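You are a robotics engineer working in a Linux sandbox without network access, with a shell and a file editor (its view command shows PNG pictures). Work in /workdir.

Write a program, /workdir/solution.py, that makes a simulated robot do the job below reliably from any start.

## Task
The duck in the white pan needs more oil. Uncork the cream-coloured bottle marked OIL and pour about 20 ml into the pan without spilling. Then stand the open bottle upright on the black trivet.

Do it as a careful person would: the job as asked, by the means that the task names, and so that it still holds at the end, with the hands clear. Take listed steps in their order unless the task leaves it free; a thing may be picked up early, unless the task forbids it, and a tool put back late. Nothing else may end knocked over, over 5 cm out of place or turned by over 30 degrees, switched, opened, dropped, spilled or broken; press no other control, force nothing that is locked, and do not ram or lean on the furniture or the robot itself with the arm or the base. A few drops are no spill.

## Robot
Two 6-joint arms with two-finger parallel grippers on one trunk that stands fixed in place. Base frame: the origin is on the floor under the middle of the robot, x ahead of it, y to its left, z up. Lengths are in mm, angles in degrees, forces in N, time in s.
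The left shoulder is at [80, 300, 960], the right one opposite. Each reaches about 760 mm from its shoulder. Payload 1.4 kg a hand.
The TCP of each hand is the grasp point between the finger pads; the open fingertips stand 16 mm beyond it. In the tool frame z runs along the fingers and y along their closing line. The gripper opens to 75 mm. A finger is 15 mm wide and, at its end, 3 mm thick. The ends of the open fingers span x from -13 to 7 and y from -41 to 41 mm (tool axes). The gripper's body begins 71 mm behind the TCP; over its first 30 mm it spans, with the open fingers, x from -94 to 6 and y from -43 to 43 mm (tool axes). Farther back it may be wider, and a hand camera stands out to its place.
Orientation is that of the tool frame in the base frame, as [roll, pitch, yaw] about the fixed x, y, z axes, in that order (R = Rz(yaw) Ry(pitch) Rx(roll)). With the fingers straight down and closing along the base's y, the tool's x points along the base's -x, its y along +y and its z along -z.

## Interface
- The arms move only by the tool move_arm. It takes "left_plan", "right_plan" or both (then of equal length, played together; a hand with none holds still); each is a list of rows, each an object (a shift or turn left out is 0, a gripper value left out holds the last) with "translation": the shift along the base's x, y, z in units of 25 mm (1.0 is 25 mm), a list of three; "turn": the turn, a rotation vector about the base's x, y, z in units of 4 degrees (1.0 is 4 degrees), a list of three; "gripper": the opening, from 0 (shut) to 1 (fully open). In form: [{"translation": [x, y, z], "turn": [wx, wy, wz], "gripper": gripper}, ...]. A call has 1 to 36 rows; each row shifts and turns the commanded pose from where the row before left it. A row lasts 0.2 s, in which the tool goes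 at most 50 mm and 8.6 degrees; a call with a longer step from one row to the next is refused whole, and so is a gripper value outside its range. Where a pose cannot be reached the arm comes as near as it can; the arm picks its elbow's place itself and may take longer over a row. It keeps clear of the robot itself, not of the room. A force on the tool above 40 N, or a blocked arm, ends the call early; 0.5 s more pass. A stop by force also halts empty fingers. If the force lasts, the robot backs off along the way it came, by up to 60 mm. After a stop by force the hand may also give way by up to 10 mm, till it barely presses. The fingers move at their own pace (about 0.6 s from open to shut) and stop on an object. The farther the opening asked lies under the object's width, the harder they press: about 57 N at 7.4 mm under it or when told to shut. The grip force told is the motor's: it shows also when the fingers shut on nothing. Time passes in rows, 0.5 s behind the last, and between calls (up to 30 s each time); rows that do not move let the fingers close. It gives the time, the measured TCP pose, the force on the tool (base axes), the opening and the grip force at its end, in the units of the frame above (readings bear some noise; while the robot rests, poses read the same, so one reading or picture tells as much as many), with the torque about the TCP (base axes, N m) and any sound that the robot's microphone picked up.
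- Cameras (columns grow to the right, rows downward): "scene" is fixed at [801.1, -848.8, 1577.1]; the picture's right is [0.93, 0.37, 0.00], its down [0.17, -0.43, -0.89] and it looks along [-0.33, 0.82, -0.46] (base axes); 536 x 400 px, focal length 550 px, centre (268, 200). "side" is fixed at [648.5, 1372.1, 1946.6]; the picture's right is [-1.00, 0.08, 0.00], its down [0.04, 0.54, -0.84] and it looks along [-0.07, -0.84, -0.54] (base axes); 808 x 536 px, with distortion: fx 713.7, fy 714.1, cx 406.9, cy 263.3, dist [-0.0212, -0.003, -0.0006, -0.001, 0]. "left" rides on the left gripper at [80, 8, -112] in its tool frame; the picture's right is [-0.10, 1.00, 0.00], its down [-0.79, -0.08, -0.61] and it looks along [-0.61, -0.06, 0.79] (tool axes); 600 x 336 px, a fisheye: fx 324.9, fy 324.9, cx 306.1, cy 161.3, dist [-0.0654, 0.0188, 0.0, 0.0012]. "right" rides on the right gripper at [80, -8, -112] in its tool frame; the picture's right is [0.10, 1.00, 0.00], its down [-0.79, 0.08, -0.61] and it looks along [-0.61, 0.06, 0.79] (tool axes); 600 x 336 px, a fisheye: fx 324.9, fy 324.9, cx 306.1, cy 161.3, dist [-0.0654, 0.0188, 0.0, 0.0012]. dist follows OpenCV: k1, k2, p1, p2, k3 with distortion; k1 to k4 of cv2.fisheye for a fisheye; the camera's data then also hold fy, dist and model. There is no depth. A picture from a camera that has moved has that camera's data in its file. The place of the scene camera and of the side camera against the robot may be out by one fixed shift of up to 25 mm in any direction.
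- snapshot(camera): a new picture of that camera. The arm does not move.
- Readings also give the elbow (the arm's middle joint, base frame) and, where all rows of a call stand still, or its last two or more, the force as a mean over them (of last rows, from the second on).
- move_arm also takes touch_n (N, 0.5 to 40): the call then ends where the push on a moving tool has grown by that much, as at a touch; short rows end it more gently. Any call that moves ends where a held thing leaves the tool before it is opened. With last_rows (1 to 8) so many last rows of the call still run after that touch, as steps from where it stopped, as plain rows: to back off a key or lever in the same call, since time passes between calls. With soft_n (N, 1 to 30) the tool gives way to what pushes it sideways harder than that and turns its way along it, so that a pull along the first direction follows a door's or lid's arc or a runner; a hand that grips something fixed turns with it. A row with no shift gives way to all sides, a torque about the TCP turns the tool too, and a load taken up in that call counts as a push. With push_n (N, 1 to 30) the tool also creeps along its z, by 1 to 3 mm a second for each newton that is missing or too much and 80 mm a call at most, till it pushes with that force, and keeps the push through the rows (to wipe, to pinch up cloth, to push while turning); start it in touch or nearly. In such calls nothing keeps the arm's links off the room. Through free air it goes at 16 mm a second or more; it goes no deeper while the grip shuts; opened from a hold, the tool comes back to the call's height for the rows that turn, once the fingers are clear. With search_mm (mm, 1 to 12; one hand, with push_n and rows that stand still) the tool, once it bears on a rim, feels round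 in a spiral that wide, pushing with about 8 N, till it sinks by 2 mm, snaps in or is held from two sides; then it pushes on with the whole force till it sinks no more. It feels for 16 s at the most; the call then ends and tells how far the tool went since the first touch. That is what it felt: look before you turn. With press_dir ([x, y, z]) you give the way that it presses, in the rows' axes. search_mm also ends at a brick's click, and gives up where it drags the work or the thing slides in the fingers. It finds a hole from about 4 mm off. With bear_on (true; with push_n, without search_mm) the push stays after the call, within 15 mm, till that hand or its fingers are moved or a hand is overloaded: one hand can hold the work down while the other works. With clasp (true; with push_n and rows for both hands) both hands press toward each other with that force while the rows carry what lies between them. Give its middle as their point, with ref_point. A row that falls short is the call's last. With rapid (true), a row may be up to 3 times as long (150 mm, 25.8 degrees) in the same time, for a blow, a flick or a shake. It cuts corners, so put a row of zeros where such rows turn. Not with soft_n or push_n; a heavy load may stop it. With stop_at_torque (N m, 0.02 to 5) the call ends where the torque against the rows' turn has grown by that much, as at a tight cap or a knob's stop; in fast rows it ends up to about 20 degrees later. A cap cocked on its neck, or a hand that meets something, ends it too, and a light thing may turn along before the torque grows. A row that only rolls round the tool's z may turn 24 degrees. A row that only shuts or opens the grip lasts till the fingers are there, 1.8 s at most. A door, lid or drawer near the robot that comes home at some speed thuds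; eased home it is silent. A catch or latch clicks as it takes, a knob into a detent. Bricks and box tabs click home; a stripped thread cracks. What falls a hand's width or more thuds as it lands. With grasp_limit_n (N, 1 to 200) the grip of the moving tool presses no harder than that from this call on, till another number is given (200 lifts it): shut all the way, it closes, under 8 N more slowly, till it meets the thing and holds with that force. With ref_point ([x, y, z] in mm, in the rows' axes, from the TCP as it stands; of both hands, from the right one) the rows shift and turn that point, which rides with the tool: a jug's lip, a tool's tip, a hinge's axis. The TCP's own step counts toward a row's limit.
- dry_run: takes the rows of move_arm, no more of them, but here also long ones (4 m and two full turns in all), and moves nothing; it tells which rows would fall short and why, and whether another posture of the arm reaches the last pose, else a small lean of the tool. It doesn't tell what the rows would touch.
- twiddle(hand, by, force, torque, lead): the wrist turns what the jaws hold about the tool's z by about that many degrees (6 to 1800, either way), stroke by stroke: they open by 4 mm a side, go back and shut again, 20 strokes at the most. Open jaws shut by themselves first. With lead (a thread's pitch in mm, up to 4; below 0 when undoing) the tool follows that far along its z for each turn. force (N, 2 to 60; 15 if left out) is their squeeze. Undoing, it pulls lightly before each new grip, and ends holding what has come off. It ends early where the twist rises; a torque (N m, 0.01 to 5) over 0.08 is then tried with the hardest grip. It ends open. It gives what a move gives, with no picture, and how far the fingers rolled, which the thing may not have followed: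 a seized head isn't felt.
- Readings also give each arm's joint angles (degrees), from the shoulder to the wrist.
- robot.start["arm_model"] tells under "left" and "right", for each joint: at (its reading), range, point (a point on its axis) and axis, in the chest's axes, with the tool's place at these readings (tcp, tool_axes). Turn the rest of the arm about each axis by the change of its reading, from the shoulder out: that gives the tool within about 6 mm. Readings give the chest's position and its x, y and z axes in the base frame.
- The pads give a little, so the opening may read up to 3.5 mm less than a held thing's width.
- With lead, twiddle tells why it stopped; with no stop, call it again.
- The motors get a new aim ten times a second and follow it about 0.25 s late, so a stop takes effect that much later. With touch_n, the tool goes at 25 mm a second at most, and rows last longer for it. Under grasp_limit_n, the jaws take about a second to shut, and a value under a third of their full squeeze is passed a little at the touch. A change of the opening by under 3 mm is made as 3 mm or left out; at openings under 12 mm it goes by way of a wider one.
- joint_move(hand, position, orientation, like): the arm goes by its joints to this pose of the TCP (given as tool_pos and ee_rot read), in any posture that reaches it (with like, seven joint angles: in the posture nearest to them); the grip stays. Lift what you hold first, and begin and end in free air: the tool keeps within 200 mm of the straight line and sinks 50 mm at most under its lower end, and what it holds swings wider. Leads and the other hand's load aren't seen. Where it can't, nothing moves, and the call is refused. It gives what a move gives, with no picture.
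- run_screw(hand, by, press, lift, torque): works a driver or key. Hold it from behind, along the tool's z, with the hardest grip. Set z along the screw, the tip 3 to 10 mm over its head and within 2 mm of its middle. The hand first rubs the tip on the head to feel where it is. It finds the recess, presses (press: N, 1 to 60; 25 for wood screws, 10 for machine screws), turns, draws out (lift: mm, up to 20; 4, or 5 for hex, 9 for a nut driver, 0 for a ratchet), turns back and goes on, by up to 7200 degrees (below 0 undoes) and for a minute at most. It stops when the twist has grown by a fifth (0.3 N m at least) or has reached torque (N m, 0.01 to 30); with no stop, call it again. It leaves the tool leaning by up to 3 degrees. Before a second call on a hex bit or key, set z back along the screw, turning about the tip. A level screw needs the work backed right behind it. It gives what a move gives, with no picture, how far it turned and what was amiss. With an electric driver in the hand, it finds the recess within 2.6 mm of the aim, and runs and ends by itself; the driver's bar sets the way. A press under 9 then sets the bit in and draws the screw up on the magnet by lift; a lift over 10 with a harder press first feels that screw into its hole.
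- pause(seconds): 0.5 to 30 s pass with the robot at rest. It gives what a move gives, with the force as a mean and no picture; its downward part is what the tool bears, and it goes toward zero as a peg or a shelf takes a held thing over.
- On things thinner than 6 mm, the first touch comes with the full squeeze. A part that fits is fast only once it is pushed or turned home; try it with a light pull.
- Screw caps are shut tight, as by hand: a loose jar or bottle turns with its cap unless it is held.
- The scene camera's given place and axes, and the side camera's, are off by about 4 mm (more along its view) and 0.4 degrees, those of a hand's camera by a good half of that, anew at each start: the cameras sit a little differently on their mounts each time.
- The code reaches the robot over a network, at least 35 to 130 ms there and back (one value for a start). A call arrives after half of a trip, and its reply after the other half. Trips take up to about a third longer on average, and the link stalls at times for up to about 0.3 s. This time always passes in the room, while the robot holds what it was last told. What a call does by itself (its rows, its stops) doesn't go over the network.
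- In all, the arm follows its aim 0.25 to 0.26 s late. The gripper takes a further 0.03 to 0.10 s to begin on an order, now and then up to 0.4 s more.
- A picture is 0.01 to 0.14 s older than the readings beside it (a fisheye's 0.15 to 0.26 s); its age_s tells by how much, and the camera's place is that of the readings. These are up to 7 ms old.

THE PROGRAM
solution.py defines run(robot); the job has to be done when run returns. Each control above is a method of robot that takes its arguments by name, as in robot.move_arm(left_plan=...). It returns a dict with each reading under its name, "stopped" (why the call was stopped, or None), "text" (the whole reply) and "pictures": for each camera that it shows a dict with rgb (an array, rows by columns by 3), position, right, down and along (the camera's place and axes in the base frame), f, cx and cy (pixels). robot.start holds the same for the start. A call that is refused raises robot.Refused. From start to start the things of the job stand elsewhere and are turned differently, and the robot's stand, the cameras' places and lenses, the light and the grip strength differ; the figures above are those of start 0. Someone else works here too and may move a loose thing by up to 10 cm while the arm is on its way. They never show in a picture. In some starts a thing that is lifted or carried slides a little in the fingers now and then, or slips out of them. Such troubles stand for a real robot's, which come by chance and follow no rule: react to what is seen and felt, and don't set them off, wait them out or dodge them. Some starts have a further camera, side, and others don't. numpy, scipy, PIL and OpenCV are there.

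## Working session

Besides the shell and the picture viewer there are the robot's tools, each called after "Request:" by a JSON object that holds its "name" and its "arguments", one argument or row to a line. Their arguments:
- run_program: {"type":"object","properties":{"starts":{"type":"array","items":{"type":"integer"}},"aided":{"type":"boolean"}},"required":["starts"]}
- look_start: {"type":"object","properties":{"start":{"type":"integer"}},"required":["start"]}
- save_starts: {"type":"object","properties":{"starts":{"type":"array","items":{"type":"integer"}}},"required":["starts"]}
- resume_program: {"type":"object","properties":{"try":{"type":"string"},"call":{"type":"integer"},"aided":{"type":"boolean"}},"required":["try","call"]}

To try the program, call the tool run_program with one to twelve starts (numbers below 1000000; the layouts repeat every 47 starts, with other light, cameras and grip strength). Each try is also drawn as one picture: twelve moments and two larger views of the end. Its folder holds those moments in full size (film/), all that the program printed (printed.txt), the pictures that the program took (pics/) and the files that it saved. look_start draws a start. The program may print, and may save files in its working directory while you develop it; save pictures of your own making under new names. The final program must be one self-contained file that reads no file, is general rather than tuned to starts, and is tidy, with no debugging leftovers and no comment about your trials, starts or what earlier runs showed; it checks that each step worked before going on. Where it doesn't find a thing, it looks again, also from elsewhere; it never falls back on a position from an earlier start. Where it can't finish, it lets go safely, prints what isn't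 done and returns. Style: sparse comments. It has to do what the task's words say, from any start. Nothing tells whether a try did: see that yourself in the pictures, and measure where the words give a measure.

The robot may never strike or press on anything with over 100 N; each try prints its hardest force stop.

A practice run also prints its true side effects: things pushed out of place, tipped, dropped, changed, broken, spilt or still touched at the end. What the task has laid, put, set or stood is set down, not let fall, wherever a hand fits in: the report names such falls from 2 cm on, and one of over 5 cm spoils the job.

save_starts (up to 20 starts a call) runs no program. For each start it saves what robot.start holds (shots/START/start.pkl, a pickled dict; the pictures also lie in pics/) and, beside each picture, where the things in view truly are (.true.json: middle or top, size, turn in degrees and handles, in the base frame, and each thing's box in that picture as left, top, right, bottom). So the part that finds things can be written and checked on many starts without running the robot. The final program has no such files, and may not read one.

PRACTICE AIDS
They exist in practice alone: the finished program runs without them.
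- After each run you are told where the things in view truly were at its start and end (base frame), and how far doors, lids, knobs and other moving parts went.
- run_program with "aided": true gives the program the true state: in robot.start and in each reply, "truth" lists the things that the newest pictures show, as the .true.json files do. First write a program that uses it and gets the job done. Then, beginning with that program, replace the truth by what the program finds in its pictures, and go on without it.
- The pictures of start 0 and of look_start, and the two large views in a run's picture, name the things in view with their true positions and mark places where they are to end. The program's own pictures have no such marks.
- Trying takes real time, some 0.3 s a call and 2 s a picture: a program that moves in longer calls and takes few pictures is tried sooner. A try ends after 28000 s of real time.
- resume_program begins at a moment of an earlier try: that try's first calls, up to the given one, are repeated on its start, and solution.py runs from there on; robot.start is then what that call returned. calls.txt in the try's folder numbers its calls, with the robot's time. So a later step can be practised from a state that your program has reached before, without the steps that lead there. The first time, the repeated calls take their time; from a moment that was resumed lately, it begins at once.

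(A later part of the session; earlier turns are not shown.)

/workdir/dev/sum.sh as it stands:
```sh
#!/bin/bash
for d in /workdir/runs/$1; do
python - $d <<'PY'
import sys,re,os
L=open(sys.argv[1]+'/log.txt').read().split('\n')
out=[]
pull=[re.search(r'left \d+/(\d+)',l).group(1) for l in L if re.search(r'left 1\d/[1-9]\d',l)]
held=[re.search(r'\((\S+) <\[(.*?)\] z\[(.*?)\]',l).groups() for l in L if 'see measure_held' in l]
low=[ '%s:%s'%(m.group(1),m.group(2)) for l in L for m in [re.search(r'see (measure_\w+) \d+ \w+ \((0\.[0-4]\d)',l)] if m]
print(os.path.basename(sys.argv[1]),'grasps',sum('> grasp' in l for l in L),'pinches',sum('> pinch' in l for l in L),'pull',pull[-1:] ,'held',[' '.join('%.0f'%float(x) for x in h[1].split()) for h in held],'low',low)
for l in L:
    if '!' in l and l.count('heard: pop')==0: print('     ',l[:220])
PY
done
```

Request:
{"name": "run_program", "arguments": {
  "starts": [285,288,290,292,294,295,297,300,303,307,309,312],
  "aided": true
}}

```text
start 285: the program ran to its end; ended at 125 s after 102 calls; force stops 0; side effects: none; picture: runs/056_start285/film.png
truly, at the start (base frame, mm): oil bottle middle [480.0, -133.0, 976.0], turned 20.0 degrees; shallow casserole pan middle [770.0, -60.0, 934.0], turned -90.0 degrees; trivet top [421.0, 147.0, 918.0], turned -53.0 degrees; trivet middle [421.0, 147.0, 909.0], turned -53.0 degrees; cork stopper middle [480.0, -133.0, 1055.0], turned 20.0 degrees; hob power key middle [624.0, 60.0, 905.0], slid to -0.0 (shut 0.0, open 2.0); top drawer unit drawer middle [640.0, 400.0, 777.0], slid to 0.0 (shut 0.0, open 635.0); slotted turner middle [758.0, 267.0, 916.0], turned -2.0 degrees; steel mixing bowl middle [715.0, 450.0, 950.0], turned -90.0 degrees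; minus key middle [624.0, 15.0, 905.0], slid to -0.0 (shut 0.0, open 2.0)
truly, at the end (base frame, mm): oil bottle middle [424.0, 141.0, 994.0], turned 51.0 degrees; shallow casserole pan middle [770.0, -60.0, 934.0], turned -90.0 degrees; trivet top [421.0, 147.0, 918.0], turned -53.0 degrees; trivet middle [421.0, 147.0, 909.0], turned -53.0 degrees; cork stopper middle [457.0, 352.0, 912.0], turned -156.0 degrees; hob power key middle [624.0, 60.0, 905.0], slid to -0.0 (shut 0.0, open 2.0); minus key middle [624.0, 15.0, 905.0], slid to -0.0 (shut 0.0, open 2.0); plus key middle [624.0, -25.0, 905.0], slid to -0.0 (shut 0.0, open 2.0); duck piece middle [668.0, 4.0, 924.0], turned -90.0 degrees; left zone key middle [624.0, -90.0, 905.0], slid to -0.0 (shut 0.0, open 2.0); duck piece middle [691.0, 6.0, 920.0], turned -90.0 degrees; duck piece middle [698.0, 43.0, 924.0], turned -90.0 degrees; duck piece middle [665.0, -86.0, 921.0], turned -90.0 degrees; duck piece middle [685.0, -57.0, 919.0], turned -90.0 degrees; middle zone key middle [624.0, -145.0, 905.0], slid to -0.0 (shut 0.0, open 2.0); duck piece middle [706.0, 16.0, 920.0], turned -90.0 degrees
truly, parts that move: hob power key slides from 0 (shut) to 2 (open) mm: -0 at the start, -0 to -0 on the way, -0 at the end; top drawer unit drawer slides from 0 (shut) to 635 (open) mm: 0 at the start, 0 to 0 on the way, 0 at the end; minus key slides from 0 (shut) to 2 (open) mm: -0 at the start, -0 to -0 on the way, -0 at the end; right zone key slides from 0 (shut) to 2 (open) mm: -0 at the start, -0 to -0 on the way, -0 at the end; middle zone key slides from 0 (shut) to 2 (open) mm: -0 at the start, -0 to -0 on the way, -0 at the end; left zone key slides from 0 (shut) to 2 (open) mm: -0 at the start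, -0 to -0 on the way, -0 at the end; plus key slides from 0 (shut) to 2 (open) mm: -0 at the start, -0 to -0 on the way, -0 at the end
movepan2
kick bottle [-51. -48.   0.]
kick pan [-37.  43.   0.]
lip [ -18.   -0. 1055.]
kick trivet [74. 46.  0.]

start 288: the program ran to its end; ended at 129 s after 104 calls; force stops 0; side effects: none; picture: runs/056_start288/film.png
truly, at the start (base frame, mm): oil bottle middle [397.0, -158.0, 976.0], turned -64.0 degrees; shallow casserole pan middle [770.0, -60.0, 934.0], turned -90.0 degrees; trivet top [426.0, 28.0, 918.0], turned 129.0 degrees; trivet middle [426.0, 28.0, 909.0], turned 129.0 degrees; cork stopper middle [397.0, -158.0, 1055.0], turned -64.0 degrees; hob power key middle [624.0, 60.0, 905.0], slid to -0.0 (shut 0.0, open 2.0); top drawer unit drawer middle [640.0, 400.0, 777.0], slid to 0.0 (shut 0.0, open 635.0); slotted turner middle [758.0, 267.0, 916.0], turned -2.0 degrees; steel mixing bowl middle [715.0, 450.0, 950.0], turned -90.0 degrees; minus key middle [624.0, 15.0, 905.0], slid to -0.0 (shut 0.0, open 2.0)
truly, at the end (base frame, mm): oil bottle middle [435.0, 33.0, 994.0], turned -45.0 degrees; shallow casserole pan middle [770.0, -60.0, 934.0], turned -90.0 degrees; trivet top [426.0, 28.0, 918.0], turned 129.0 degrees; trivet middle [426.0, 28.0, 909.0], turned 129.0 degrees; cork stopper middle [446.0, 236.0, 913.0], turned 83.0 degrees; plus key middle [624.0, -25.0, 905.0], slid to -0.0 (shut 0.0, open 2.0); left zone key middle [624.0, -90.0, 905.0], slid to -0.0 (shut 0.0, open 2.0); minus key middle [624.0, 15.0, 905.0], slid to -0.0 (shut 0.0, open 2.0); hob power key middle [624.0, 60.0, 905.0], slid to -0.0 (shut 0.0, open 2.0); middle zone key middle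 [624.0, -145.0, 905.0], slid to -0.0 (shut 0.0, open 2.0); duck piece middle [665.0, -86.0, 921.0], turned -90.0 degrees; duck piece middle [668.0, 4.0, 924.0], turned -90.0 degrees; right zone key middle [624.0, -200.0, 905.0], slid to -0.0 (shut 0.0, open 2.0); duck piece middle [685.0, -57.0, 919.0], turned -90.0 degrees; duck piece middle [691.0, 6.0, 920.0], turned -90.0 degrees; duck piece middle [680.0, -140.0, 921.0], turned -90.0 degrees
truly, parts that move: hob power key slides from 0 (shut) to 2 (open) mm: -0 at the start, -0 to -0 on the way, -0 at the end; top drawer unit drawer slides from 0 (shut) to 635 (open) mm: 0 at the start, 0 to 0 on the way, 0 at the end; minus key slides from 0 (shut) to 2 (open) mm: -0 at the start, -0 to -0 on the way, -0 at the end; right zone key slides from 0 (shut) to 2 (open) mm: -0 at the start, -0 to -0 on the way, -0 at the end; middle zone key slides from 0 (shut) to 2 (open) mm: -0 at the start, -0 to -0 on the way, -0 at the end; left zone key slides from 0 (shut) to 2 (open) mm: -0 at the start, -0 to -0 on the way, -0 at the end; plus key slides from 0 (shut) to 2 (open) mm: -0 at the start, -0 to -0 on the way, -0 at the end
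movepan
kick bottle [-91.  10.   0.]
kick pan [ 53. -84.   0.]
lip [ -28.   -9. 1064.]
kick trivet [66. 30.  0.]

start 290: the program ran to its end; ended at 182 s after 143 calls; force stops 0; side effects: none; picture: runs/056_start290/film.png
truly, at the start (base frame, mm): oil bottle middle [489.0, -33.0, 976.0], turned -16.0 degrees; shallow casserole pan middle [770.0, 40.0, 934.0], turned -90.0 degrees; trivet top [444.0, 206.0, 918.0], turned 116.0 degrees; trivet middle [444.0, 206.0, 909.0], turned 116.0 degrees; hob power key middle [624.0, 160.0, 905.0], slid to -0.0 (shut 0.0, open 2.0); cork stopper middle [489.0, -33.0, 1055.0], turned -16.0 degrees; minus key middle [624.0, 115.0, 905.0], slid to -0.0 (shut 0.0, open 2.0); plus key middle [624.0, 75.0, 905.0], slid to -0.0 (shut 0.0, open 2.0); duck piece middle [668.0, 104.0, 924.0], turned -90.0 degrees; duck piece middle [698.0, 143.0, 924.0], turned -90.0 degrees; slotted turner middle [758.0, 367.0, 916.0], turned -2.0 degrees; duck piece middle [691.0, 106.0, 920.0], turned -90.0 degrees
truly, at the end (base frame, mm): oil bottle middle [453.0, 209.0, 994.0], turned -37.0 degrees; shallow casserole pan middle [770.0, 40.0, 934.0], turned -90.0 degrees; trivet top [444.0, 206.0, 918.0], turned 116.0 degrees; trivet middle [444.0, 206.0, 909.0], turned 116.0 degrees; cork stopper middle [471.0, 421.0, 913.0], turned 108.0 degrees; minus key middle [624.0, 115.0, 905.0], slid to -0.0 (shut 0.0, open 2.0); hob power key middle [624.0, 160.0, 905.0], slid to -0.0 (shut 0.0, open 2.0); plus key middle [624.0, 75.0, 905.0], slid to -0.0 (shut 0.0, open 2.0); left zone key middle [624.0, 10.0, 905.0], slid to -0.0 (shut 0.0, open 2.0); duck piece middle [668.0, 104.0, 924.0], turned -90.0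 degrees; duck piece middle [665.0, 14.0, 921.0], turned -90.0 degrees; duck piece middle [691.0, 106.0, 920.0], turned -90.0 degrees; middle zone key middle [624.0, -45.0, 905.0], slid to -0.0 (shut 0.0, open 2.0); duck piece middle [685.0, 43.0, 919.0], turned -90.0 degrees; duck piece middle [698.0, 143.0, 924.0], turned -90.0 degrees; duck piece middle [706.0, 116.0, 920.0], turned -90.0 degrees
truly, parts that move: hob power key slides from 0 (shut) to 2 (open) mm: -0 at the start, -0 to -0 on the way, -0 at the end; minus key slides from 0 (shut) to 2 (open) mm: -0 at the start, -0 to -0 on the way, -0 at the end; plus key slides from 0 (shut) to 2 (open) mm: -0 at the start, -0 to -0 on the way, -0 at the end; right zone key slides from 0 (shut) to 2 (open) mm: -0 at the start, -0 to -0 on the way, -0 at the end; middle zone key slides from 0 (shut) to 2 (open) mm: -0 at the start, -0 to -0 on the way, -0 at the end; left zone key slides from 0 (shut) to 2 (open) mm: -0 at the start, -0 to -0 on the way, -0 at the end; top pan drawer unit pan drawer slides from 0 (shut) to 635 (open) mm: 0 at the start, 0 to 0 on the way, 0 at the end; top drawer unit drawer slides from 0 (shut) to 635 (open) mm: 0 at the start, 0 to 0 on the way, 0 at the end
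movepan
kick bottle [ 77. -58.   0.]
kick pan [ 73. -56.   0.]
lip [ -67.  -27. 1073.]
kick trivet [ 12. -49.   0.]

start 292: the program ran to its end; ended at 237 s after 210 calls; force stops 0; side effects: none; picture: runs/056_start292/film.png
truly, at the start (base frame, mm): oil bottle middle [514.0, -119.0, 976.0], turned 45.0 degrees; shallow casserole pan middle [770.0, -60.0, 934.0], turned -90.0 degrees; trivet top [430.0, 80.0, 918.0], turned -90.0 degrees; trivet middle [430.0, 80.0, 909.0], turned -90.0 degrees; hob power key middle [624.0, 60.0, 905.0], slid to -0.0 (shut 0.0, open 2.0); cork stopper middle [514.0, -119.0, 1055.0], turned 45.0 degrees; top drawer unit drawer middle [640.0, 400.0, 777.0], slid to 0.0 (shut 0.0, open 635.0); slotted turner middle [758.0, 267.0, 916.0], turned -2.0 degrees; minus key middle [624.0, 15.0, 905.0], slid to -0.0 (shut 0.0, open 2.0); steel mixing bowl middle [715.0, 450.0, 950.0], turned -90.0 degrees
truly, at the end (base frame, mm): oil bottle middle [439.0, 63.0, 994.0], turned 46.0 degrees; shallow casserole pan middle [770.0, -60.0, 934.0], turned -90.0 degrees; trivet top [430.0, 80.0, 918.0], turned -90.0 degrees; trivet middle [430.0, 80.0, 909.0], turned -90.0 degrees; cork stopper middle [479.0, 280.0, 913.0], turned 179.0 degrees; plus key middle [624.0, -25.0, 905.0], slid to -0.0 (shut 0.0, open 2.0); minus key middle [624.0, 15.0, 905.0], slid to -0.0 (shut 0.0, open 2.0); left zone key middle [624.0, -90.0, 905.0], slid to -0.0 (shut 0.0, open 2.0); hob power key middle [624.0, 60.0, 905.0], slid to -0.0 (shut 0.0, open 2.0); middle zone key middle [624.0, -145.0, 905.0], slid to -0.0 (shut 0.0, open 2.0); duck piece middle [668.0, 4.0, 924.0], turned -90.0 degrees; duck piece middle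 [665.0, -86.0, 921.0], turned -90.0 degrees; duck piece middle [685.0, -57.0, 919.0], turned -90.0 degrees; right zone key middle [624.0, -200.0, 905.0], slid to -0.0 (shut 0.0, open 2.0); duck piece middle [691.0, 6.0, 920.0], turned -90.0 degrees; duck piece middle [680.0, -140.0, 921.0], turned -90.0 degrees
truly, parts that move: hob power key slides from 0 (shut) to 2 (open) mm: -0 at the start, -0 to -0 on the way, -0 at the end; top drawer unit drawer slides from 0 (shut) to 635 (open) mm: 0 at the start, 0 to 0 on the way, 0 at the end; minus key slides from 0 (shut) to 2 (open) mm: -0 at the start, -0 to -0 on the way, -0 at the end; right zone key slides from 0 (shut) to 2 (open) mm: -0 at the start, -0 to -0 on the way, -0 at the end; middle zone key slides from 0 (shut) to 2 (open) mm: -0 at the start, -0 to -0 on the way, -0 at the end; left zone key slides from 0 (shut) to 2 (open) mm: -0 at the start, -0 to -0 on the way, -0 at the end; plus key slides from 0 (shut) to 2 (open) mm: -0 at the start, -0 to -0 on the way, -0 at the end
movepan
kick bottle [-54.  54.   0.]
kick pan [ 15. -69.   0.]
lip [ -33.   -7. 1064.]
kick trivet [ 82. -50.   0.]

start 294: the program ran to its end; ended at 154 s after 123 calls; force stops 0; side effects: none; picture: runs/056_start294/film.png
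truly, at the start (base frame, mm): oil bottle middle [441.0, -158.0, 976.0], turned -95.0 degrees; shallow casserole pan middle [770.0, -60.0, 934.0], turned -90.0 degrees; trivet top [456.0, 154.0, 918.0], turned 66.0 degrees; trivet middle [456.0, 154.0, 909.0], turned 66.0 degrees; cork stopper middle [441.0, -158.0, 1055.0], turned -95.0 degrees; hob power key middle [624.0, 60.0, 905.0], slid to -0.0 (shut 0.0, open 2.0); top drawer unit drawer middle [640.0, 400.0, 777.0], slid to 0.0 (shut 0.0, open 635.0); slotted turner middle [758.0, 267.0, 916.0], turned -2.0 degrees; steel mixing bowl middle [715.0, 450.0, 950.0], turned -90.0 degrees; minus key middle [624.0, 15.0, 905.0], slid to -0.0 (shut 0.0, open 2.0)
truly, at the end (base frame, mm): oil bottle middle [472.0, 149.0, 994.0], turned -39.0 degrees; shallow casserole pan middle [770.0, -60.0, 934.0], turned -90.0 degrees; trivet top [456.0, 154.0, 918.0], turned 66.0 degrees; trivet middle [456.0, 154.0, 909.0], turned 66.0 degrees; cork stopper middle [488.0, 360.0, 913.0], turned 100.0 degrees; hob power key middle [624.0, 60.0, 905.0], slid to -0.0 (shut 0.0, open 2.0); minus key middle [624.0, 15.0, 905.0], slid to -0.0 (shut 0.0, open 2.0); plus key middle [624.0, -25.0, 905.0], slid to -0.0 (shut 0.0, open 2.0); duck piece middle [668.0, 4.0, 924.0], turned -90.0 degrees; left zone key middle [624.0, -90.0, 905.0], slid to -0.0 (shut 0.0, open 2.0); duck piece middle [698.0, 43.0, 924.0], turned -90.0 degrees; duck piece middle [691.0, 6.0, 920.0], turned -90.0 degrees; duck piece middle [685.0, -57.0, 919.0], turned -90.0 degrees; duck piece middle [665.0, -86.0, 921.0], turned -90.0 degrees; duck piece middle [706.0, 16.0, 920.0], turned -90.0 degrees; duck piece middle [729.0, 52.0, 925.0], turned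 -90.0 degrees
truly, parts that move: hob power key slides from 0 (shut) to 2 (open) mm: -0 at the start, -0 to -0 on the way, -0 at the end; top drawer unit drawer slides from 0 (shut) to 635 (open) mm: 0 at the start, 0 to 0 on the way, 0 at the end; minus key slides from 0 (shut) to 2 (open) mm: -0 at the start, -0 to -0 on the way, -0 at the end; right zone key slides from 0 (shut) to 2 (open) mm: -0 at the start, -0 to -0 on the way, -0 at the end; middle zone key slides from 0 (shut) to 2 (open) mm: -0 at the start, -0 to -0 on the way, -0 at the end; left zone key slides from 0 (shut) to 2 (open) mm: -0 at the start, -0 to -0 on the way, -0 at the end; plus key slides from 0 (shut) to 2 (open) mm: -0 at the start, -0 to -0 on the way, -0 at the end; second drawer unit drawer slides from 0 (shut) to 635 (open) mm: 0 at the start, 0 to 0 on the way, 0 at the end
movepan2
kick bottle [  4. -86.   0.]
kick pan [-42.  37.   0.]
lip [ -15.   -9. 1060.]
kick trivet [33. 89.  0.]

start 295: the program ran to its end; ended at 282 s after 224 calls; force stops 0; side effects: none; picture: runs/056_start295/film.png
truly, at the start (base frame, mm): oil bottle middle [420.0, -153.0, 976.0], turned 134.0 degrees; shallow casserole pan middle [770.0, -160.0, 934.0], turned -90.0 degrees; trivet top [429.0, 84.0, 918.0], turned -65.0 degrees; trivet middle [429.0, 84.0, 909.0], turned -65.0 degrees; cork stopper middle [420.0, -153.0, 1055.0], turned 134.0 degrees; steel mixing bowl middle [715.0, 350.0, 950.0], turned -90.0 degrees; top drawer unit drawer middle [640.0, 300.0, 777.0], slid to 0.0 (shut 0.0, open 635.0); right zone key middle [624.0, -300.0, 905.0], slid to -0.0 (shut 0.0, open 2.0)
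truly, at the end (base frame, mm): oil bottle middle [435.0, 87.0, 994.0], turned 136.0 degrees; shallow casserole pan middle [770.0, -160.0, 934.0], turned -90.0 degrees; trivet top [429.0, 84.0, 918.0], turned -65.0 degrees; trivet middle [429.0, 84.0, 909.0], turned -65.0 degrees; cork stopper middle [452.0, 283.0, 913.0], turned -96.0 degrees; hob power key middle [624.0, -40.0, 905.0], slid to -0.0 (shut 0.0, open 2.0); minus key middle [624.0, -85.0, 905.0], slid to -0.0 (shut 0.0, open 2.0); plus key middle [624.0, -125.0, 905.0], slid to -0.0 (shut 0.0, open 2.0); duck piece middle [668.0, -96.0, 924.0], turned -90.0 degrees; left zone key middle [624.0, -190.0, 905.0], slid to -0.0 (shut 0.0, open 2.0); duck piece middle [698.0, -57.0, 924.0], turned -90.0 degrees; duck piece middle [691.0, -94.0, 920.0], turned -90.0 degrees; duck piece middle [706.0, -84.0, 920.0], turned -90.0 degrees; duck piece middle [685.0, -157.0, 919.0], turned -90.0 degrees; duck piece middle [665.0, -186.0, 921.0], turned -90.0 degrees; duck piece middle [729.0, -48.0, 925.0], turned -90.0 degrees
truly, parts that move: top drawer unit drawer slides from 0 (shut) to 635 (open) mm: 0 at the start, 0 to 0 on the way, 0 at the end; right zone key slides from 0 (shut) to 2 (open) mm: -0 at the start, -0 to -0 on the way, -0 at the end; middle zone key slides from 0 (shut) to 2 (open) mm: -0 at the start, -0 to -0 on the way, -0 at the end; left zone key slides from 0 (shut) to 2 (open) mm: -0 at the start, -0 to -0 on the way, -0 at the end; plus key slides from 0 (shut) to 2 (open) mm: -0 at the start, -0 to -0 on the way, -0 at the end; minus key slides from 0 (shut) to 2 (open) mm: -0 at the start, -0 to -0 on the way, -0 at the end; hob power key slides from 0 (shut) to 2 (open) mm: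 -0 at the start, -0 to -0 on the way, -0 at the end
movepan
kick bottle [49. 67.  0.]
kick pan [-11.  96.   0.]
lip [ -30.   -8. 1064.]
kick trivet [ 6. 75.  0.]

start 297: the program ran to its end; ended at 170 s after 143 calls; force stops 0; side effects: none; picture: runs/056_start297/film.png
truly, at the start (base frame, mm): oil bottle middle [439.0, -269.0, 976.0], turned 136.0 degrees; shallow casserole pan middle [820.0, -210.0, 934.0], turned -90.0 degrees; trivet top [453.0, -52.0, 918.0], turned -6.0 degrees; cork stopper middle [439.0, -269.0, 1055.0], turned 136.0 degrees; trivet middle [453.0, -52.0, 909.0], turned -6.0 degrees; right zone key middle [674.0, -350.0, 905.0], slid to -0.0 (shut 0.0, open 2.0); middle zone key middle [674.0, -295.0, 905.0], slid to -0.0 (shut 0.0, open 2.0); left zone key middle [674.0, -240.0, 905.0], slid to -0.0 (shut 0.0, open 2.0); top drawer unit drawer middle [690.0, 250.0, 777.0], slid to 0.0 (shut 0.0, open 635.0); top pan drawer unit pan drawer middle [689.0, -450.0, 776.0], slid to 0.0 (shut 0.0, open 635.0); plus key middle [674.0, -175.0, 905.0], slid to -0.0 (shut 0.0, open 2.0); duck piece middle [715.0, -236.0, 921.0], turned -90.0 degrees; duck piece middle [730.0, -290.0, 921.0], turned -90.0 degrees; minus key middle [674.0, -135.0, 905.0], slid to -0.0 (shut 0.0, open 2.0)
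truly, at the end (base frame, mm): oil bottle middle [452.0, -51.0, 994.0], turned -147.0 degrees; shallow casserole pan middle [820.0, -210.0, 934.0], turned -90.0 degrees; trivet top [453.0, -52.0, 918.0], turned -6.0 degrees; trivet middle [453.0, -52.0, 909.0], turned -6.0 degrees; cork stopper middle [463.0, 180.0, 913.0], turned -18.0 degrees; hob power key middle [674.0, -90.0, 905.0], slid to -0.0 (shut 0.0, open 2.0); minus key middle [674.0, -135.0, 905.0], slid to -0.0 (shut 0.0, open 2.0); plus key middle [674.0, -175.0, 905.0], slid to -0.0 (shut 0.0, open 2.0); left zone key middle [674.0, -240.0, 905.0], slid to -0.0 (shut 0.0, open 2.0); duck piece middle [718.0, -146.0, 924.0], turned -90.0 degrees; middle zone key middle [674.0, -295.0, 905.0], slid to -0.0 (shut 0.0, open 2.0); duck piece middle [715.0, -236.0, 921.0], turned -90.0 degrees; duck piece middle [741.0, -144.0, 920.0], turned -90.0 degrees; duck piece middle [735.0, -207.0, 919.0], turned -90.0 degrees; duck piece middle [748.0, -107.0, 924.0], turned -90.0 degrees; duck piece middle [756.0, -134.0, 920.0], turned -90.0 degrees
truly, parts that move: right zone key slides from 0 (shut) to 2 (open) mm: -0 at the start, -0 to -0 on the way, -0 at the end; middle zone key slides from 0 (shut) to 2 (open) mm: -0 at the start, -0 to -0 on the way, -0 at the end; left zone key slides from 0 (shut) to 2 (open) mm: -0 at the start, -0 to -0 on the way, -0 at the end; top drawer unit drawer slides from 0 (shut) to 635 (open) mm: 0 at the start, 0 to 0 on the way, 0 at the end; top pan drawer unit pan drawer slides from 0 (shut) to 635 (open) mm: 0 at the start, 0 to 0 on the way, 0 at the end; plus key slides from 0 (shut) to 2 (open) mm: -0 at the start, -0 to -0 on the way, -0 at the end; minus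 key slides from 0 (shut) to 2 (open) mm: -0 at the start, -0 to -0 on the way, -0 at the end; hob power key slides from 0 (shut) to 2 (open) mm: -0 at the start, -0 to -0 on the way, -0 at the end
movepan2
kick bottle [-10. -70.   0.]
kick pan [-60.  17.   0.]
lip [ -80.   44. 1065.]
kick trivet [-20.  52.   0.]

start 300: the program ran to its end; ended at 130 s after 110 calls; force stops 0; side effects: none; picture: runs/056_start300/film.png
truly, at the start (base frame, mm): oil bottle middle [389.0, -152.0, 976.0], turned -60.0 degrees; shallow casserole pan middle [770.0, -60.0, 934.0], turned -90.0 degrees; trivet top [436.0, 58.0, 918.0], turned -11.0 degrees; trivet middle [436.0, 58.0, 909.0], turned -11.0 degrees; cork stopper middle [389.0, -152.0, 1055.0], turned -60.0 degrees; hob power key middle [624.0, 60.0, 905.0], slid to -0.0 (shut 0.0, open 2.0); top drawer unit drawer middle [640.0, 400.0, 777.0], slid to 0.0 (shut 0.0, open 635.0); slotted turner middle [758.0, 267.0, 916.0], turned -2.0 degrees; minus key middle [624.0, 15.0, 905.0], slid to -0.0 (shut 0.0, open 2.0); steel mixing bowl middle [715.0, 450.0, 950.0], turned -90.0 degrees
truly, at the end (base frame, mm): oil bottle middle [443.0, 57.0, 994.0], turned -49.0 degrees; shallow casserole pan middle [770.0, -60.0, 934.0], turned -90.0 degrees; trivet top [436.0, 58.0, 918.0], turned -11.0 degrees; trivet middle [436.0, 58.0, 909.0], turned -11.0 degrees; cork stopper middle [455.0, 263.0, 913.0], turned 84.0 degrees; plus key middle [624.0, -25.0, 905.0], slid to -0.0 (shut 0.0, open 2.0); minus key middle [624.0, 15.0, 905.0], slid to -0.0 (shut 0.0, open 2.0); hob power key middle [624.0, 60.0, 905.0], slid to -0.0 (shut 0.0, open 2.0); left zone key middle [624.0, -90.0,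 905.0], slid to -0.0 (shut 0.0, open 2.0); middle zone key middle [624.0, -145.0, 905.0], slid to -0.0 (shut 0.0, open 2.0); duck piece middle [668.0, 4.0, 924.0], turned -90.0 degrees; duck piece middle [665.0, -86.0, 921.0], turned -90.0 degrees; duck piece middle [685.0, -57.0, 919.0], turned -90.0 degrees; duck piece middle [691.0, 6.0, 920.0], turned -90.0 degrees; right zone key middle [624.0, -200.0, 905.0], slid to -0.0 (shut 0.0, open 2.0); duck piece middle [698.0, 43.0, 924.0], turned -90.0 degrees
truly, parts that move: hob power key slides from 0 (shut) to 2 (open) mm: -0 at the start, -0 to -0 on the way, -0 at the end; top drawer unit drawer slides from 0 (shut) to 635 (open) mm: 0 at the start, 0 to 0 on the way, 0 at the end; minus key slides from 0 (shut) to 2 (open) mm: -0 at the start, -0 to -0 on the way, -0 at the end; right zone key slides from 0 (shut) to 2 (open) mm: -0 at the start, -0 to -0 on the way, -0 at the end; middle zone key slides from 0 (shut) to 2 (open) mm: -0 at the start, -0 to -0 on the way, -0 at the end; left zone key slides from 0 (shut) to 2 (open) mm: -0 at the start, -0 to -0 on the way, -0 at the end; plus key slides from 0 (shut) to 2 (open) mm: -0 at the start, -0 to -0 on the way, -0 at the end
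movepan2
kick bottle [49. 86.  0.]
kick pan [-4. 73.  0.]
lip [ -24.   -4. 1060.]
kick trivet [76. -6.  0.]

start 303: the program ran to its end; ended at 137 s after 105 calls; force stops 0; side effects: none; picture: runs/056_start303/film.png
truly, at the start (base frame, mm): oil bottle middle [454.0, -85.0, 976.0], turned 40.0 degrees; shallow casserole pan middle [770.0, -110.0, 934.0], turned -90.0 degrees; trivet top [462.0, 125.0, 918.0], turned 5.0 degrees; trivet middle [462.0, 125.0, 909.0], turned 5.0 degrees; cork stopper middle [454.0, -85.0, 1055.0], turned 40.0 degrees; top drawer unit drawer middle [640.0, 350.0, 777.0], slid to 0.0 (shut 0.0, open 635.0); steel mixing bowl middle [715.0, 400.0, 950.0], turned -90.0 degrees; slotted turner middle [758.0, 217.0, 916.0], turned -2.0 degrees
truly, at the end (base frame, mm): oil bottle middle [461.0, 128.0, 994.0], turned 46.0 degrees; shallow casserole pan middle [770.0, -110.0, 934.0], turned -90.0 degrees; trivet top [462.0, 125.0, 918.0], turned 5.0 degrees; trivet middle [462.0, 125.0, 909.0], turned 5.0 degrees; cork stopper middle [484.0, 332.0, 913.0], turned -175.0 degrees; hob power key middle [624.0, 10.0, 905.0], slid to -0.0 (shut 0.0, open 2.0); minus key middle [624.0, -35.0, 905.0], slid to -0.0 (shut 0.0, open 2.0); plus key middle [624.0, -75.0, 905.0], slid to -0.0 (shut 0.0, open 2.0); duck piece middle [668.0, -46.0, 924.0], turned -90.0 degrees; duck piece middle [698.0, -7.0, 924.0], turned -90.0 degrees; duck piece middle [691.0, -44.0, 920.0], turned -90.0 degrees; left zone key middle [624.0, -140.0, 905.0], slid to -0.0 (shut 0.0, open 2.0); duck piece middle [706.0, -34.0, 920.0], turned -90.0 degrees; duck piece middle [685.0, -107.0, 919.0], turned -90.0 degrees; duck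 piece middle [665.0, -136.0, 921.0], turned -90.0 degrees; duck piece middle [729.0, 2.0, 925.0], turned -90.0 degrees
truly, parts that move: top drawer unit drawer slides from 0 (shut) to 635 (open) mm: 0 at the start, 0 to 0 on the way, 0 at the end; left zone key slides from 0 (shut) to 2 (open) mm: -0 at the start, -0 to -0 on the way, -0 at the end; middle zone key slides from 0 (shut) to 2 (open) mm: -0 at the start, -0 to -0 on the way, -0 at the end; plus key slides from 0 (shut) to 2 (open) mm: -0 at the start, -0 to -0 on the way, -0 at the end; right zone key slides from 0 (shut) to 2 (open) mm: -0 at the start, -0 to -0 on the way, -0 at the end; minus key slides from 0 (shut) to 2 (open) mm: -0 at the start, -0 to -0 on the way, -0 at the end; hob power key slides from 0 (shut) to 2 (open) mm: -0 at the start, -0 to -0 on the way, -0 at the end
blindpan
kick bottle [-73.   0.   0.]
lip [ -24.    1. 1045.]
kick trivet [  7. -53.   0.]

start 307: the program ran to its end; ended at 191 s after 152 calls; force stops 0; side effects: none; picture: runs/056_start307/film.png
truly, at the start (base frame, mm): oil bottle middle [422.0, -93.0, 976.0], turned 178.0 degrees; shallow casserole pan middle [770.0, -10.0, 934.0], turned -90.0 degrees; trivet top [409.0, 249.0, 918.0], turned -106.0 degrees; trivet middle [409.0, 249.0, 909.0], turned -106.0 degrees; hob power key middle [624.0, 110.0, 905.0], slid to -0.0 (shut 0.0, open 2.0); cork stopper middle [422.0, -93.0, 1055.0], turned 178.0 degrees; minus key middle [624.0, 65.0, 905.0], slid to -0.0 (shut 0.0, open 2.0); slotted turner middle [758.0, 317.0, 916.0], turned -2.0 degrees; plus key middle [624.0, 25.0, 905.0], slid to -0.0 (shut 0.0, open 2.0); top drawer unit drawer middle [640.0, 450.0,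 777.0], slid to 0.0 (shut 0.0, open 635.0)
truly, at the end (base frame, mm): oil bottle middle [424.0, -85.0, 976.0], turned -149.0 degrees; shallow casserole pan middle [770.0, -10.0, 934.0], turned -90.0 degrees; trivet top [409.0, 249.0, 918.0], turned -106.0 degrees; trivet middle [409.0, 249.0, 909.0], turned -106.0 degrees; cork stopper middle [432.0, 457.0, 913.0], turned 25.0 degrees; right zone key middle [624.0, -150.0, 905.0], slid to -0.0 (shut 0.0, open 2.0); middle zone key middle [624.0, -95.0, 905.0], slid to -0.0 (shut 0.0, open 2.0); left zone key middle [624.0, -40.0, 905.0], slid to -0.0 (shut 0.0, open 2.0); plus key middle [624.0, 25.0, 905.0], slid to -0.0 (shut 0.0, open 2.0); duck piece middle [665.0, -36.0, 921.0], turned -90.0 degrees; duck piece middle [680.0, -90.0, 921.0], turned -90.0 degrees; minus key middle [624.0, 65.0, 905.0], slid to -0.0 (shut 0.0, open 2.0); duck piece middle [690.0, -54.0, 923.0], turned -90.0 degrees; duck piece middle [704.0, -108.0, 924.0], turned -90.0 degrees; duck piece middle [685.0, -7.0, 919.0], turned -90.0 degrees; duck piece middle [704.0, -70.0, 920.0], turned -90.0 degrees
truly, parts that move: hob power key slides from 0 (shut) to 2 (open) mm: -0 at the start, -0 to -0 on the way, -0 at the end; minus key slides from 0 (shut) to 2 (open) mm: -0 at the start, -0 to -0 on the way, -0 at the end; plus key slides from 0 (shut) to 2 (open) mm: -0 at the start, -0 to -0 on the way, -0 at the end; top drawer unit drawer slides from 0 (shut) to 635 (open) mm: 0 at the start, 0 to 0 on the way, 0 at the end; right zone key slides from 0 (shut) to 2 (open) mm: -0 at the start, -0 to -0 on the way, -0 at the end; middle zone key slides from 0 (shut) to 2 (open) mm: -0 at the start, -0 to -0 on the way, -0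 at the end; left zone key slides from 0 (shut) to 2 (open) mm: -0 at the start, -0 to -0 on the way, -0 at the end
movepan2
kick bottle [-65. -28.   0.]
kick pan [-65.  10.   0.]
lip [ -46.  -57. 1059.]
kick trivet [-6. 85.  0.]
Not done: stand the bottle on the trivet (a hand did not get where it should).

start 309: the program ran to its end; ended at 145 s after 113 calls; force stops 0; side effects: none; picture: runs/056_start309/film.png
truly, at the start (base frame, mm): oil bottle middle [528.0, -40.0, 976.0], turned 3.0 degrees; shallow casserole pan middle [770.0, -60.0, 934.0], turned -90.0 degrees; trivet top [457.0, 184.0, 918.0], turned 73.0 degrees; trivet middle [457.0, 184.0, 909.0], turned 73.0 degrees; cork stopper middle [528.0, -40.0, 1055.0], turned 3.0 degrees; hob power key middle [624.0, 60.0, 905.0], slid to -0.0 (shut 0.0, open 2.0); top drawer unit drawer middle [640.0, 400.0, 777.0], slid to 0.0 (shut 0.0, open 635.0); slotted turner middle [758.0, 267.0, 916.0], turned -2.0 degrees; steel mixing bowl middle [715.0, 450.0, 950.0], turned -90.0 degrees; minus key middle [624.0, 15.0, 905.0], slid to -0.0 (shut 0.0, open 2.0)
truly, at the end (base frame, mm): oil bottle middle [462.0, 193.0, 994.0], turned 48.0 degrees; shallow casserole pan middle [770.0, -60.0, 934.0], turned -90.0 degrees; trivet top [457.0, 184.0, 918.0], turned 73.0 degrees; trivet middle [457.0, 184.0, 909.0], turned 73.0 degrees; cork stopper middle [482.0, 392.0, 913.0], turned -166.0 degrees; hob power key middle [624.0, 60.0, 905.0], slid to -0.0 (shut 0.0, open 2.0); minus key middle [624.0, 15.0, 905.0], slid to -0.0 (shut 0.0, open 2.0); plus key middle [624.0, -25.0, 905.0], slid to -0.0 (shut 0.0, open 2.0); duck piece middle [668.0, 4.0, 924.0], turned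 -90.0 degrees; duck piece middle [698.0, 43.0, 924.0], turned -90.0 degrees; duck piece middle [691.0, 6.0, 920.0], turned -90.0 degrees; left zone key middle [624.0, -90.0, 905.0], slid to -0.0 (shut 0.0, open 2.0); duck piece middle [706.0, 16.0, 920.0], turned -90.0 degrees; duck piece middle [685.0, -57.0, 919.0], turned -90.0 degrees; duck piece middle [729.0, 52.0, 925.0], turned -90.0 degrees; duck piece middle [665.0, -86.0, 921.0], turned -90.0 degrees
truly, parts that move: hob power key slides from 0 (shut) to 2 (open) mm: -0 at the start, -0 to -0 on the way, -0 at the end; top drawer unit drawer slides from 0 (shut) to 635 (open) mm: 0 at the start, 0 to 0 on the way, 0 at the end; minus key slides from 0 (shut) to 2 (open) mm: -0 at the start, -0 to -0 on the way, -0 at the end; left zone key slides from 0 (shut) to 2 (open) mm: -0 at the start, -0 to -0 on the way, -0 at the end; middle zone key slides from 0 (shut) to 2 (open) mm: -0 at the start, -0 to -0 on the way, -0 at the end; plus key slides from 0 (shut) to 2 (open) mm: -0 at the start, -0 to -0 on the way, -0 at the end; right zone key slides from 0 (shut) to 2 (open) mm: -0 at the start, -0 to -0 on the way, -0 at the end
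movepan2
kick bottle [-21. -76.   0.]
kick pan [51. 35.  0.]
lip [ -33.   18. 1062.]
kick trivet [14. 96.  0.]

start 312: the program ran to its end; ended at 187 s after 153 calls; force stops 0; side effects: none; picture: runs/056_start312/film.png
truly, at the start (base frame, mm): oil bottle middle [386.0, -197.0, 976.0], turned 5.0 degrees; shallow casserole pan middle [770.0, -160.0, 934.0], turned -90.0 degrees; trivet top [421.0, 18.0, 918.0], turned -134.0 degrees; cork stopper middle [386.0, -197.0, 1055.0], turned 5.0 degrees; trivet middle [421.0, 18.0, 909.0], turned -134.0 degrees; steel mixing bowl middle [715.0, 350.0, 950.0], turned -90.0 degrees; top drawer unit drawer middle [640.0, 300.0, 777.0], slid to 0.0 (shut 0.0, open 635.0); right zone key middle [624.0, -300.0, 905.0], slid to -0.0 (shut 0.0, open 2.0)
truly, at the end (base frame, mm): oil bottle middle [431.0, 14.0, 994.0], turned 40.0 degrees; shallow casserole pan middle [770.0, -160.0, 934.0], turned -90.0 degrees; trivet top [421.0, 18.0, 918.0], turned -134.0 degrees; trivet middle [421.0, 18.0, 909.0], turned -134.0 degrees; cork stopper middle [442.0, 260.0, 913.0], turned 175.0 degrees; hob power key middle [624.0, -40.0, 905.0], slid to -0.0 (shut 0.0, open 2.0); minus key middle [624.0, -85.0, 905.0], slid to -0.0 (shut 0.0, open 2.0); plus key middle [624.0, -125.0, 905.0], slid to -0.0 (shut 0.0, open 2.0); left zone key middle [624.0, -190.0, 905.0], slid to -0.0 (shut 0.0, open 2.0); duck piece middle [668.0, -96.0, 924.0], turned -90.0 degrees; duck piece middle [691.0, -94.0, 920.0], turned -90.0 degrees; duck piece middle [665.0, -186.0, 921.0], turned -90.0 degrees; duck piece middle [698.0, -57.0, 924.0], turned -90.0 degrees; middle zone key middle [624.0, -245.0,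 905.0], slid to -0.0 (shut 0.0, open 2.0); duck piece middle [685.0, -157.0, 919.0], turned -90.0 degrees; duck piece middle [706.0, -84.0, 920.0], turned -90.0 degrees
truly, parts that move: top drawer unit drawer slides from 0 (shut) to 635 (open) mm: 0 at the start, 0 to 0 on the way, 0 at the end; right zone key slides from 0 (shut) to 2 (open) mm: -0 at the start, -0 to -0 on the way, -0 at the end; middle zone key slides from 0 (shut) to 2 (open) mm: -0 at the start, -0 to -0 on the way, -0 at the end; left zone key slides from 0 (shut) to 2 (open) mm: -0 at the start, -0 to -0 on the way, -0 at the end; plus key slides from 0 (shut) to 2 (open) mm: -0 at the start, -0 to -0 on the way, -0 at the end; minus key slides from 0 (shut) to 2 (open) mm: -0 at the start, -0 to -0 on the way, -0 at the end; hob power key slides from 0 (shut) to 2 (open) mm: -0 at the start, -0 to -0 on the way, -0 at the end
movepan
kick bottle [-36. -88.   0.]
kick pan [ 74. -13.   0.]
lip [ -23.  -12. 1065.]
kick trivet [38. 42.  0.]
```

```bash
cd /workdir; dev/sum.sh '056_*' | cut -c1-260; sed -n '/> stand_on_trivet/,$p' runs/056_start307/log.txt | cut -c1-230 | head -40
```

```text
056_start285 grasps 1 pinches 1 pull ['12'] held ['81 0 26', '81 1 24', '80 0 25', '80 -1 26', '80 -1 27', '80 -0 24', '80 1 24', '80 0 23', '81 1 24'] low ['measure_held:0.40', 'measure_held:0.46', 'measure_open:0.42', 'measure_open:0.49', 'measure_open:0.49'
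056_start288 grasps 1 pinches 1 pull ['16'] held ['81 1 25', '81 1 24', '81 1 26', '80 -1 25', '80 -1 27', '80 1 23', '82 2 23'] low ['measure_corked:0.41', 'measure_held:0.39', 'measure_held:0.42']
056_start290 grasps 3 pinches 1 pull ['18'] held ['84 -0 23', '84 -1 26', '85 -0 25', '90 -0 26', '90 -3 27', '89 -2 28', '93 0 30', '93 -0 30'] low ['measure_corked:0.24', 'measure_held:0.40', 'measure_close:0.46', 'measure_close:0.47', 'measure_held:0.39', '
         8.0    ! None ['right hand out of reach, approached as far as the arm can: row 7 (row 7: joint 4 at its end (1 is at the shoulder); short by 7.0 mm and 2.0 degrees)']
        34.0    ! stopped in row 6 (right hand): the held thing left the tool; the commanded pose is now the measured one ['stopped in row 6 (right hand): the held thing left the tool; the commanded pose is now the measured on
056_start292 grasps 3 pinches 1 pull ['20'] held ['81 2 29', '81 0 29', '84 -0 31', '84 -1 30', '90 -2 36', '88 -0 40', '89 -0 40', '89 -0 40', '88 0 41', '87 0 42', '102 -0 36', '103 -0 34', '103 -0 35', '84 1 20', '85 0 18', '85 -1 17', '85 -2 18', '86 0 21'
        32.7    ! stopped in row 6 (right hand): the held thing left the tool; the commanded pose is now the measured one ['stopped in row 6 (right hand): the held thing left the tool; the commanded pose is now the measured on
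056_start294 grasps 2 pinches 1 pull ['26'] held ['81 0 25', '82 -1 24', '81 -0 23', '81 -1 23', '80 -1 22', '81 0 23', '81 -0 22', '82 -0 22', '81 -1 21'] low ['measure_corked:0.00', 'measure_held:0.35', 'measure_held:0.49', 'measure_held:0.42', 'measure_open
056_start295 grasps 4 pinches 2 pull ['30'] held ['84 -0 27', '82 -0 22', '80 -1 25', '75 -2 27', '86 1 29', '86 -1 32', '85 0 32', '85 -2 32', '84 -2 34', '90 -0 32', '91 -1 32'] low ['measure_corked:0.45', 'measure_corked:0.23', 'measure_held:0.41', 'measure
        36.2    ! stopped in row 5 (right hand): the held thing left the tool; the commanded pose is now the measured one ['stopped in row 5 (right hand): the held thing left the tool; the commanded pose is now the measured on
        66.7    ! stopped in row 6 (right hand): the held thing left the tool; the commanded pose is now the measured one ['stopped in row 6 (right hand): the held thing left the tool; the commanded pose is now the measured on
       136.2    ! stopped in row 6 (left hand): the held thing left the tool; the commanded pose is now the measured one ['stopped in row 6 (left hand): the held thing left the tool; the commanded pose is now the measured one'
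056_start297 grasps 3 pinches 1 pull ['14'] held ['90 1 16', '90 0 13', '90 -0 17', '90 -0 18', '90 -1 20', '91 -1 18', '91 1 14'] low ['measure_corked:0.28', 'measure_corked:0.46', 'measure_corked:0.45', 'measure_close:0.38', 'measure_corked:0.47', 'measure_c
056_start300 grasps 2 pinches 1 pull ['14'] held ['81 -2 30', '79 -1 21', '79 -1 26', '78 -2 27', '78 -2 30', '102 -2 32', '101 -1 33'] low ['measure_corked:0.00', 'measure_held:0.40', 'measure_held:0.39', 'measure_held:0.49', 'measure_held:0.35', 'measure_hel
056_start303 grasps 1 pinches 1 pull ['18'] held ['81 -0 25', '80 -0 23', '81 -1 24', '80 -1 23', '79 -2 25', '80 -1 23', '80 1 22'] low ['measure_held:0.40', 'measure_held:0.46', 'measure_held:0.46', 'measure_held:0.49', 'measure_held:0.47', 'measure_held:0.4
        81.9    ! None ["left hand out of reach, approached as far as the arm can: row 1 (row 1: the arm can't take that pose from this posture; short by 0.0 mm and 3.0 degrees)"]
056_start307 grasps 3 pinches 1 pull ['24'] held ['84 1 27', '85 1 27', '82 1 25', '87 0 28', '90 0 29', '91 0 28', '90 0 28', '90 0 34', '90 1 34', '88 1 41'] low ['measure_held:0.49', 'measure_held:0.43', 'measure_rim:0.38', 'measure_held:0.45']
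        24.1    ! stopped in row 6 (right hand): the held thing left the tool; the commanded pose is now the measured one ['stopped in row 6 (right hand): the held thing left the tool; the commanded pose is now the measured on
        49.5    ! stopped in row 6 (right hand): the held thing left the tool; the commanded pose is now the measured one ['stopped in row 6 (right hand): the held thing left the tool; the commanded pose is now the measured on
       138.3    ! None ["left hand out of reach, approached as far as the arm can: row 1 (row 1: the arm can't take that pose from this posture; short by 0.0 mm and 3.0 degrees)"]
       166.6    ! None ['right hand out of reach, approached as far as the arm can: row 13 (row 13: the arm is stretched; short by 30.0 mm and 3.0 degrees)']
       168.1    ! None ['right hand out of reach, approached as far as the arm can: row 4 (row 4: the arm is stretched; short by 21.0 mm and 2.0 degrees)']
       169.3    ! None ['right hand out of reach, approached as far as the arm can: row 3 (row 3: the arm is stretched; short by 21.0 mm and 2.0 degrees)']
       170.2    ! None ['right hand out of reach, approached as far as the arm can: row 2 (row 2: the arm is stretched; short by 15.0 mm and 1.0 degrees)']
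       171.2    ! None ['right hand out of reach, approached as far as the arm can: row 2 (row 2: the arm is stretched; short by 14.0 mm and 1.0 degrees)']
056_start309 grasps 1 pinches 1 pull ['20'] held ['78 0 30', '80 -1 36', '83 -0 36', '90 -1 35', '90 -1 36', '89 -0 35', '96 -0 36', '103 -1 34', '102 0 35'] low ['measure_close:0.47', 'measure_held:0.38', 'measure_held:0.37', 'measure_rim:0.20', 'measure_held
        85.7    ! None ["left hand out of reach, approached as far as the arm can: row 1 (row 1: the arm can't take that pose from this posture; short by 0.0 mm and 3.0 degrees)"]
       114.2    ! None ['right hand out of reach, approached as far as the arm can: row 12 (row 12: the arm is stretched; short by 30.0 mm and 3.0 degrees)']
       121.4    ! None ['right hand out of reach, approached as far as the arm can: row 3 (row 3: the arm is stretched; short by 21.0 mm and 0.0 degrees)']
056_start312 grasps 3 pinches 2 pull ['24'] held ['82 0 23', '82 1 28', '81 -1 21', '79 -0 22', '79 -0 29', '80 -1 33', '81 -0 31', '88 1 32', '97 -0 29'] low ['measure_corked:0.25', 'measure_close:0.49', 'measure_held:0.47', 'measure_close:0.48', 'measure_hel
        23.4    ! stopped in row 5 (right hand): the held thing left the tool; the commanded pose is now the measured one ['stopped in row 5 (right hand): the held thing left the tool; the commanded pose is now the measured on
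        75.3    ! stopped in row 6 (left hand): the held thing left the tool; the commanded pose is now the measured one ['stopped in row 6 (left hand): the held thing left the tool; the commanded pose is now the measured one'
 162.9 > stand_on_trivet
 162.9 > check_hold
 162.9   see measure_held 35 right (0.564 <[89.8  0.3 33.6] z[-54.9  -0. ] h178>) true [573.0, -172.0, 1146.0] -170.0 1
 162.9 < check_hold None
 162.9 > find_trivet
 162.9   see find_trivet 36 left (0.953 [421.  244.3 934.2]) true [409.0, 249.0, 909.0] -106.0 0
 162.9 < find_trivet None
 162.9 > land
 166.6    ! None ['right hand out of reach, approached as far as the arm can: row 13 (row 13: the arm is stretched; short by 30.0 mm and 3.0 degrees)']
 166.6      right 15/1 [ 434.9  248.1 1142.2] head 53 pitch 16.0 gap 42.7 F [-2.4, -4.4, -3.5] q [56. 52. 20. 33. 94.  3.] 
 166.6 > check_hold
 166.6   see measure_held 37 right (0.533 <[90.4  0.7 34.1] z[-54.7  -0.1] h178>) true [442.0, 250.0, 1102.0] -127.0 2
 166.6 < check_hold None
 168.1    ! None ['right hand out of reach, approached as far as the arm can: row 4 (row 4: the arm is stretched; short by 21.0 mm and 2.0 degrees)']
 168.1      right 8/1 [ 426.4  277.  1101.4] head 56 pitch 17.6 gap 42.7 F [-0.6, -2.1, -2.6] q [58. 58. 18. 32. 92.  2.] 
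 169.3    ! None ['right hand out of reach, approached as far as the arm can: row 3 (row 3: the arm is stretched; short by 21.0 mm and 2.0 degrees)']
 169.3      right 6/1 [ 422.3  291.  1080.3] head 57 pitch 18.1 gap 42.7 F [-0.7, -1.8, -0.1] q [59. 61. 17. 30. 91.  2.] 
 170.2    ! None ['right hand out of reach, approached as far as the arm can: row 2 (row 2: the arm is stretched; short by 15.0 mm and 1.0 degrees)']
 170.2      right 5/1 [ 420.   294.9 1074.7] head 58 pitch 18.3 gap 42.7 F [0.4, -2.7, 0.5] q [59. 62. 17. 30. 91.  2.] 
 171.2    ! None ['right hand out of reach, approached as far as the arm can: row 2 (row 2: the arm is stretched; short by 14.0 mm and 1.0 degrees)']
 171.2      right 5/1 [ 417.4  298.7 1073.6] head 59 pitch 18.0 gap 42.7 F [-1.5, -1.5, -0.9] q [59. 62. 17. 29. 91.  2.] 
 171.2 > let_go
 171.2 > check_hold
 171.2   see measure_held 38 right (0.457 <[87.5  0.8 41.1] z[-53.2  -0.1] h179>) true [426.0, 299.0, 1032.0] -122.0 3
 171.2 < check_hold None
 171.2 > stand_on_counter
 174.8      right 14/1 [ 414.3  -88.1 1121.7] head 31 pitch 22.1 gap 42.7 F [4.7, 4.7, 0.4] q [ 31. -14. 109.  17.  90.   1.] 
 176.7      right 7/1 [ 408.   -95.5 1035.7] head 31 pitch 23.2 gap 42.7 F [0.5, 1.5, -1.7] q [ 30. -15. 129.  -1.  89.   1.] 
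 177.7      right 2/1 [ 412.   -93.4 1030. ] head 31 pitch 23.5 gap 42.7 F [-0.9, 0.3, -1.5] q [ 30. -14. 129.  -2.  89.   1.] 
 178.6      right 2/1 [ 413.8  -92.5 1033. ] head 31 pitch 22.6 gap 42.7 F [-1.6, -0.5, -2.0] q [ 30. -14. 129.  -3.  89.   1.] 
 178.6 > lower_bottle
 178.6 > lower right 130
 179.5      right 1/1 [ 415.4  -91.  1032.5] head 31 pitch 22.1 gap 42.7 F [-3.3, -3.0, -3.1] q [ 30. -13. 129.  -4.  89.   1.] 
 180.2      right 1/1 [ 413.5  -92.1 1025.2] head 31 pitch 22.6 gap 42.7 F [-4.1, -3.7, -2.9] q [ 30. -13. 130.  -5.  89.   1.] 
 181.0      right 1/1 [ 413.8  -92.7 1021.9] head 31 pitch 22.6 gap 42.7 F [0.2, -0.2, -0.5] q [ 30. -13. 131.  -6.  89.   1.] 
 181.7      right 1/1 [ 413.3  -93.1 1014.4] head 31 pitch 23.0 gap 42.7 F [-0.8, 1.5, 1.0] q [ 30. -12. 132.  -7.  89.   1.] 
 182.5      right 1/1 [ 414.4  -92.6 1009.4] head 31 pitch 22.3 gap 42.7 F [-0.1, -1.0, 1.7] q [ 30. -12. 134.  -9.  89.   1.] 
 183.2      right 1/1 [ 415.3  -91.3 1009.6] head 31 pitch 21.2 gap 42.7 F [-0.6, -0.3, 4.1] q [ 30. -12. 134. -11.  89.   1.] 
 184.0      right 1/1 [ 415.7  -91.4 1009.4] head 31 pitch 21.0 gap 42.7 F [-1.0, 0.4, 2.9] q [ 30. -12. 135. -12.  89.   1.] 
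 184.0 < lower None
```

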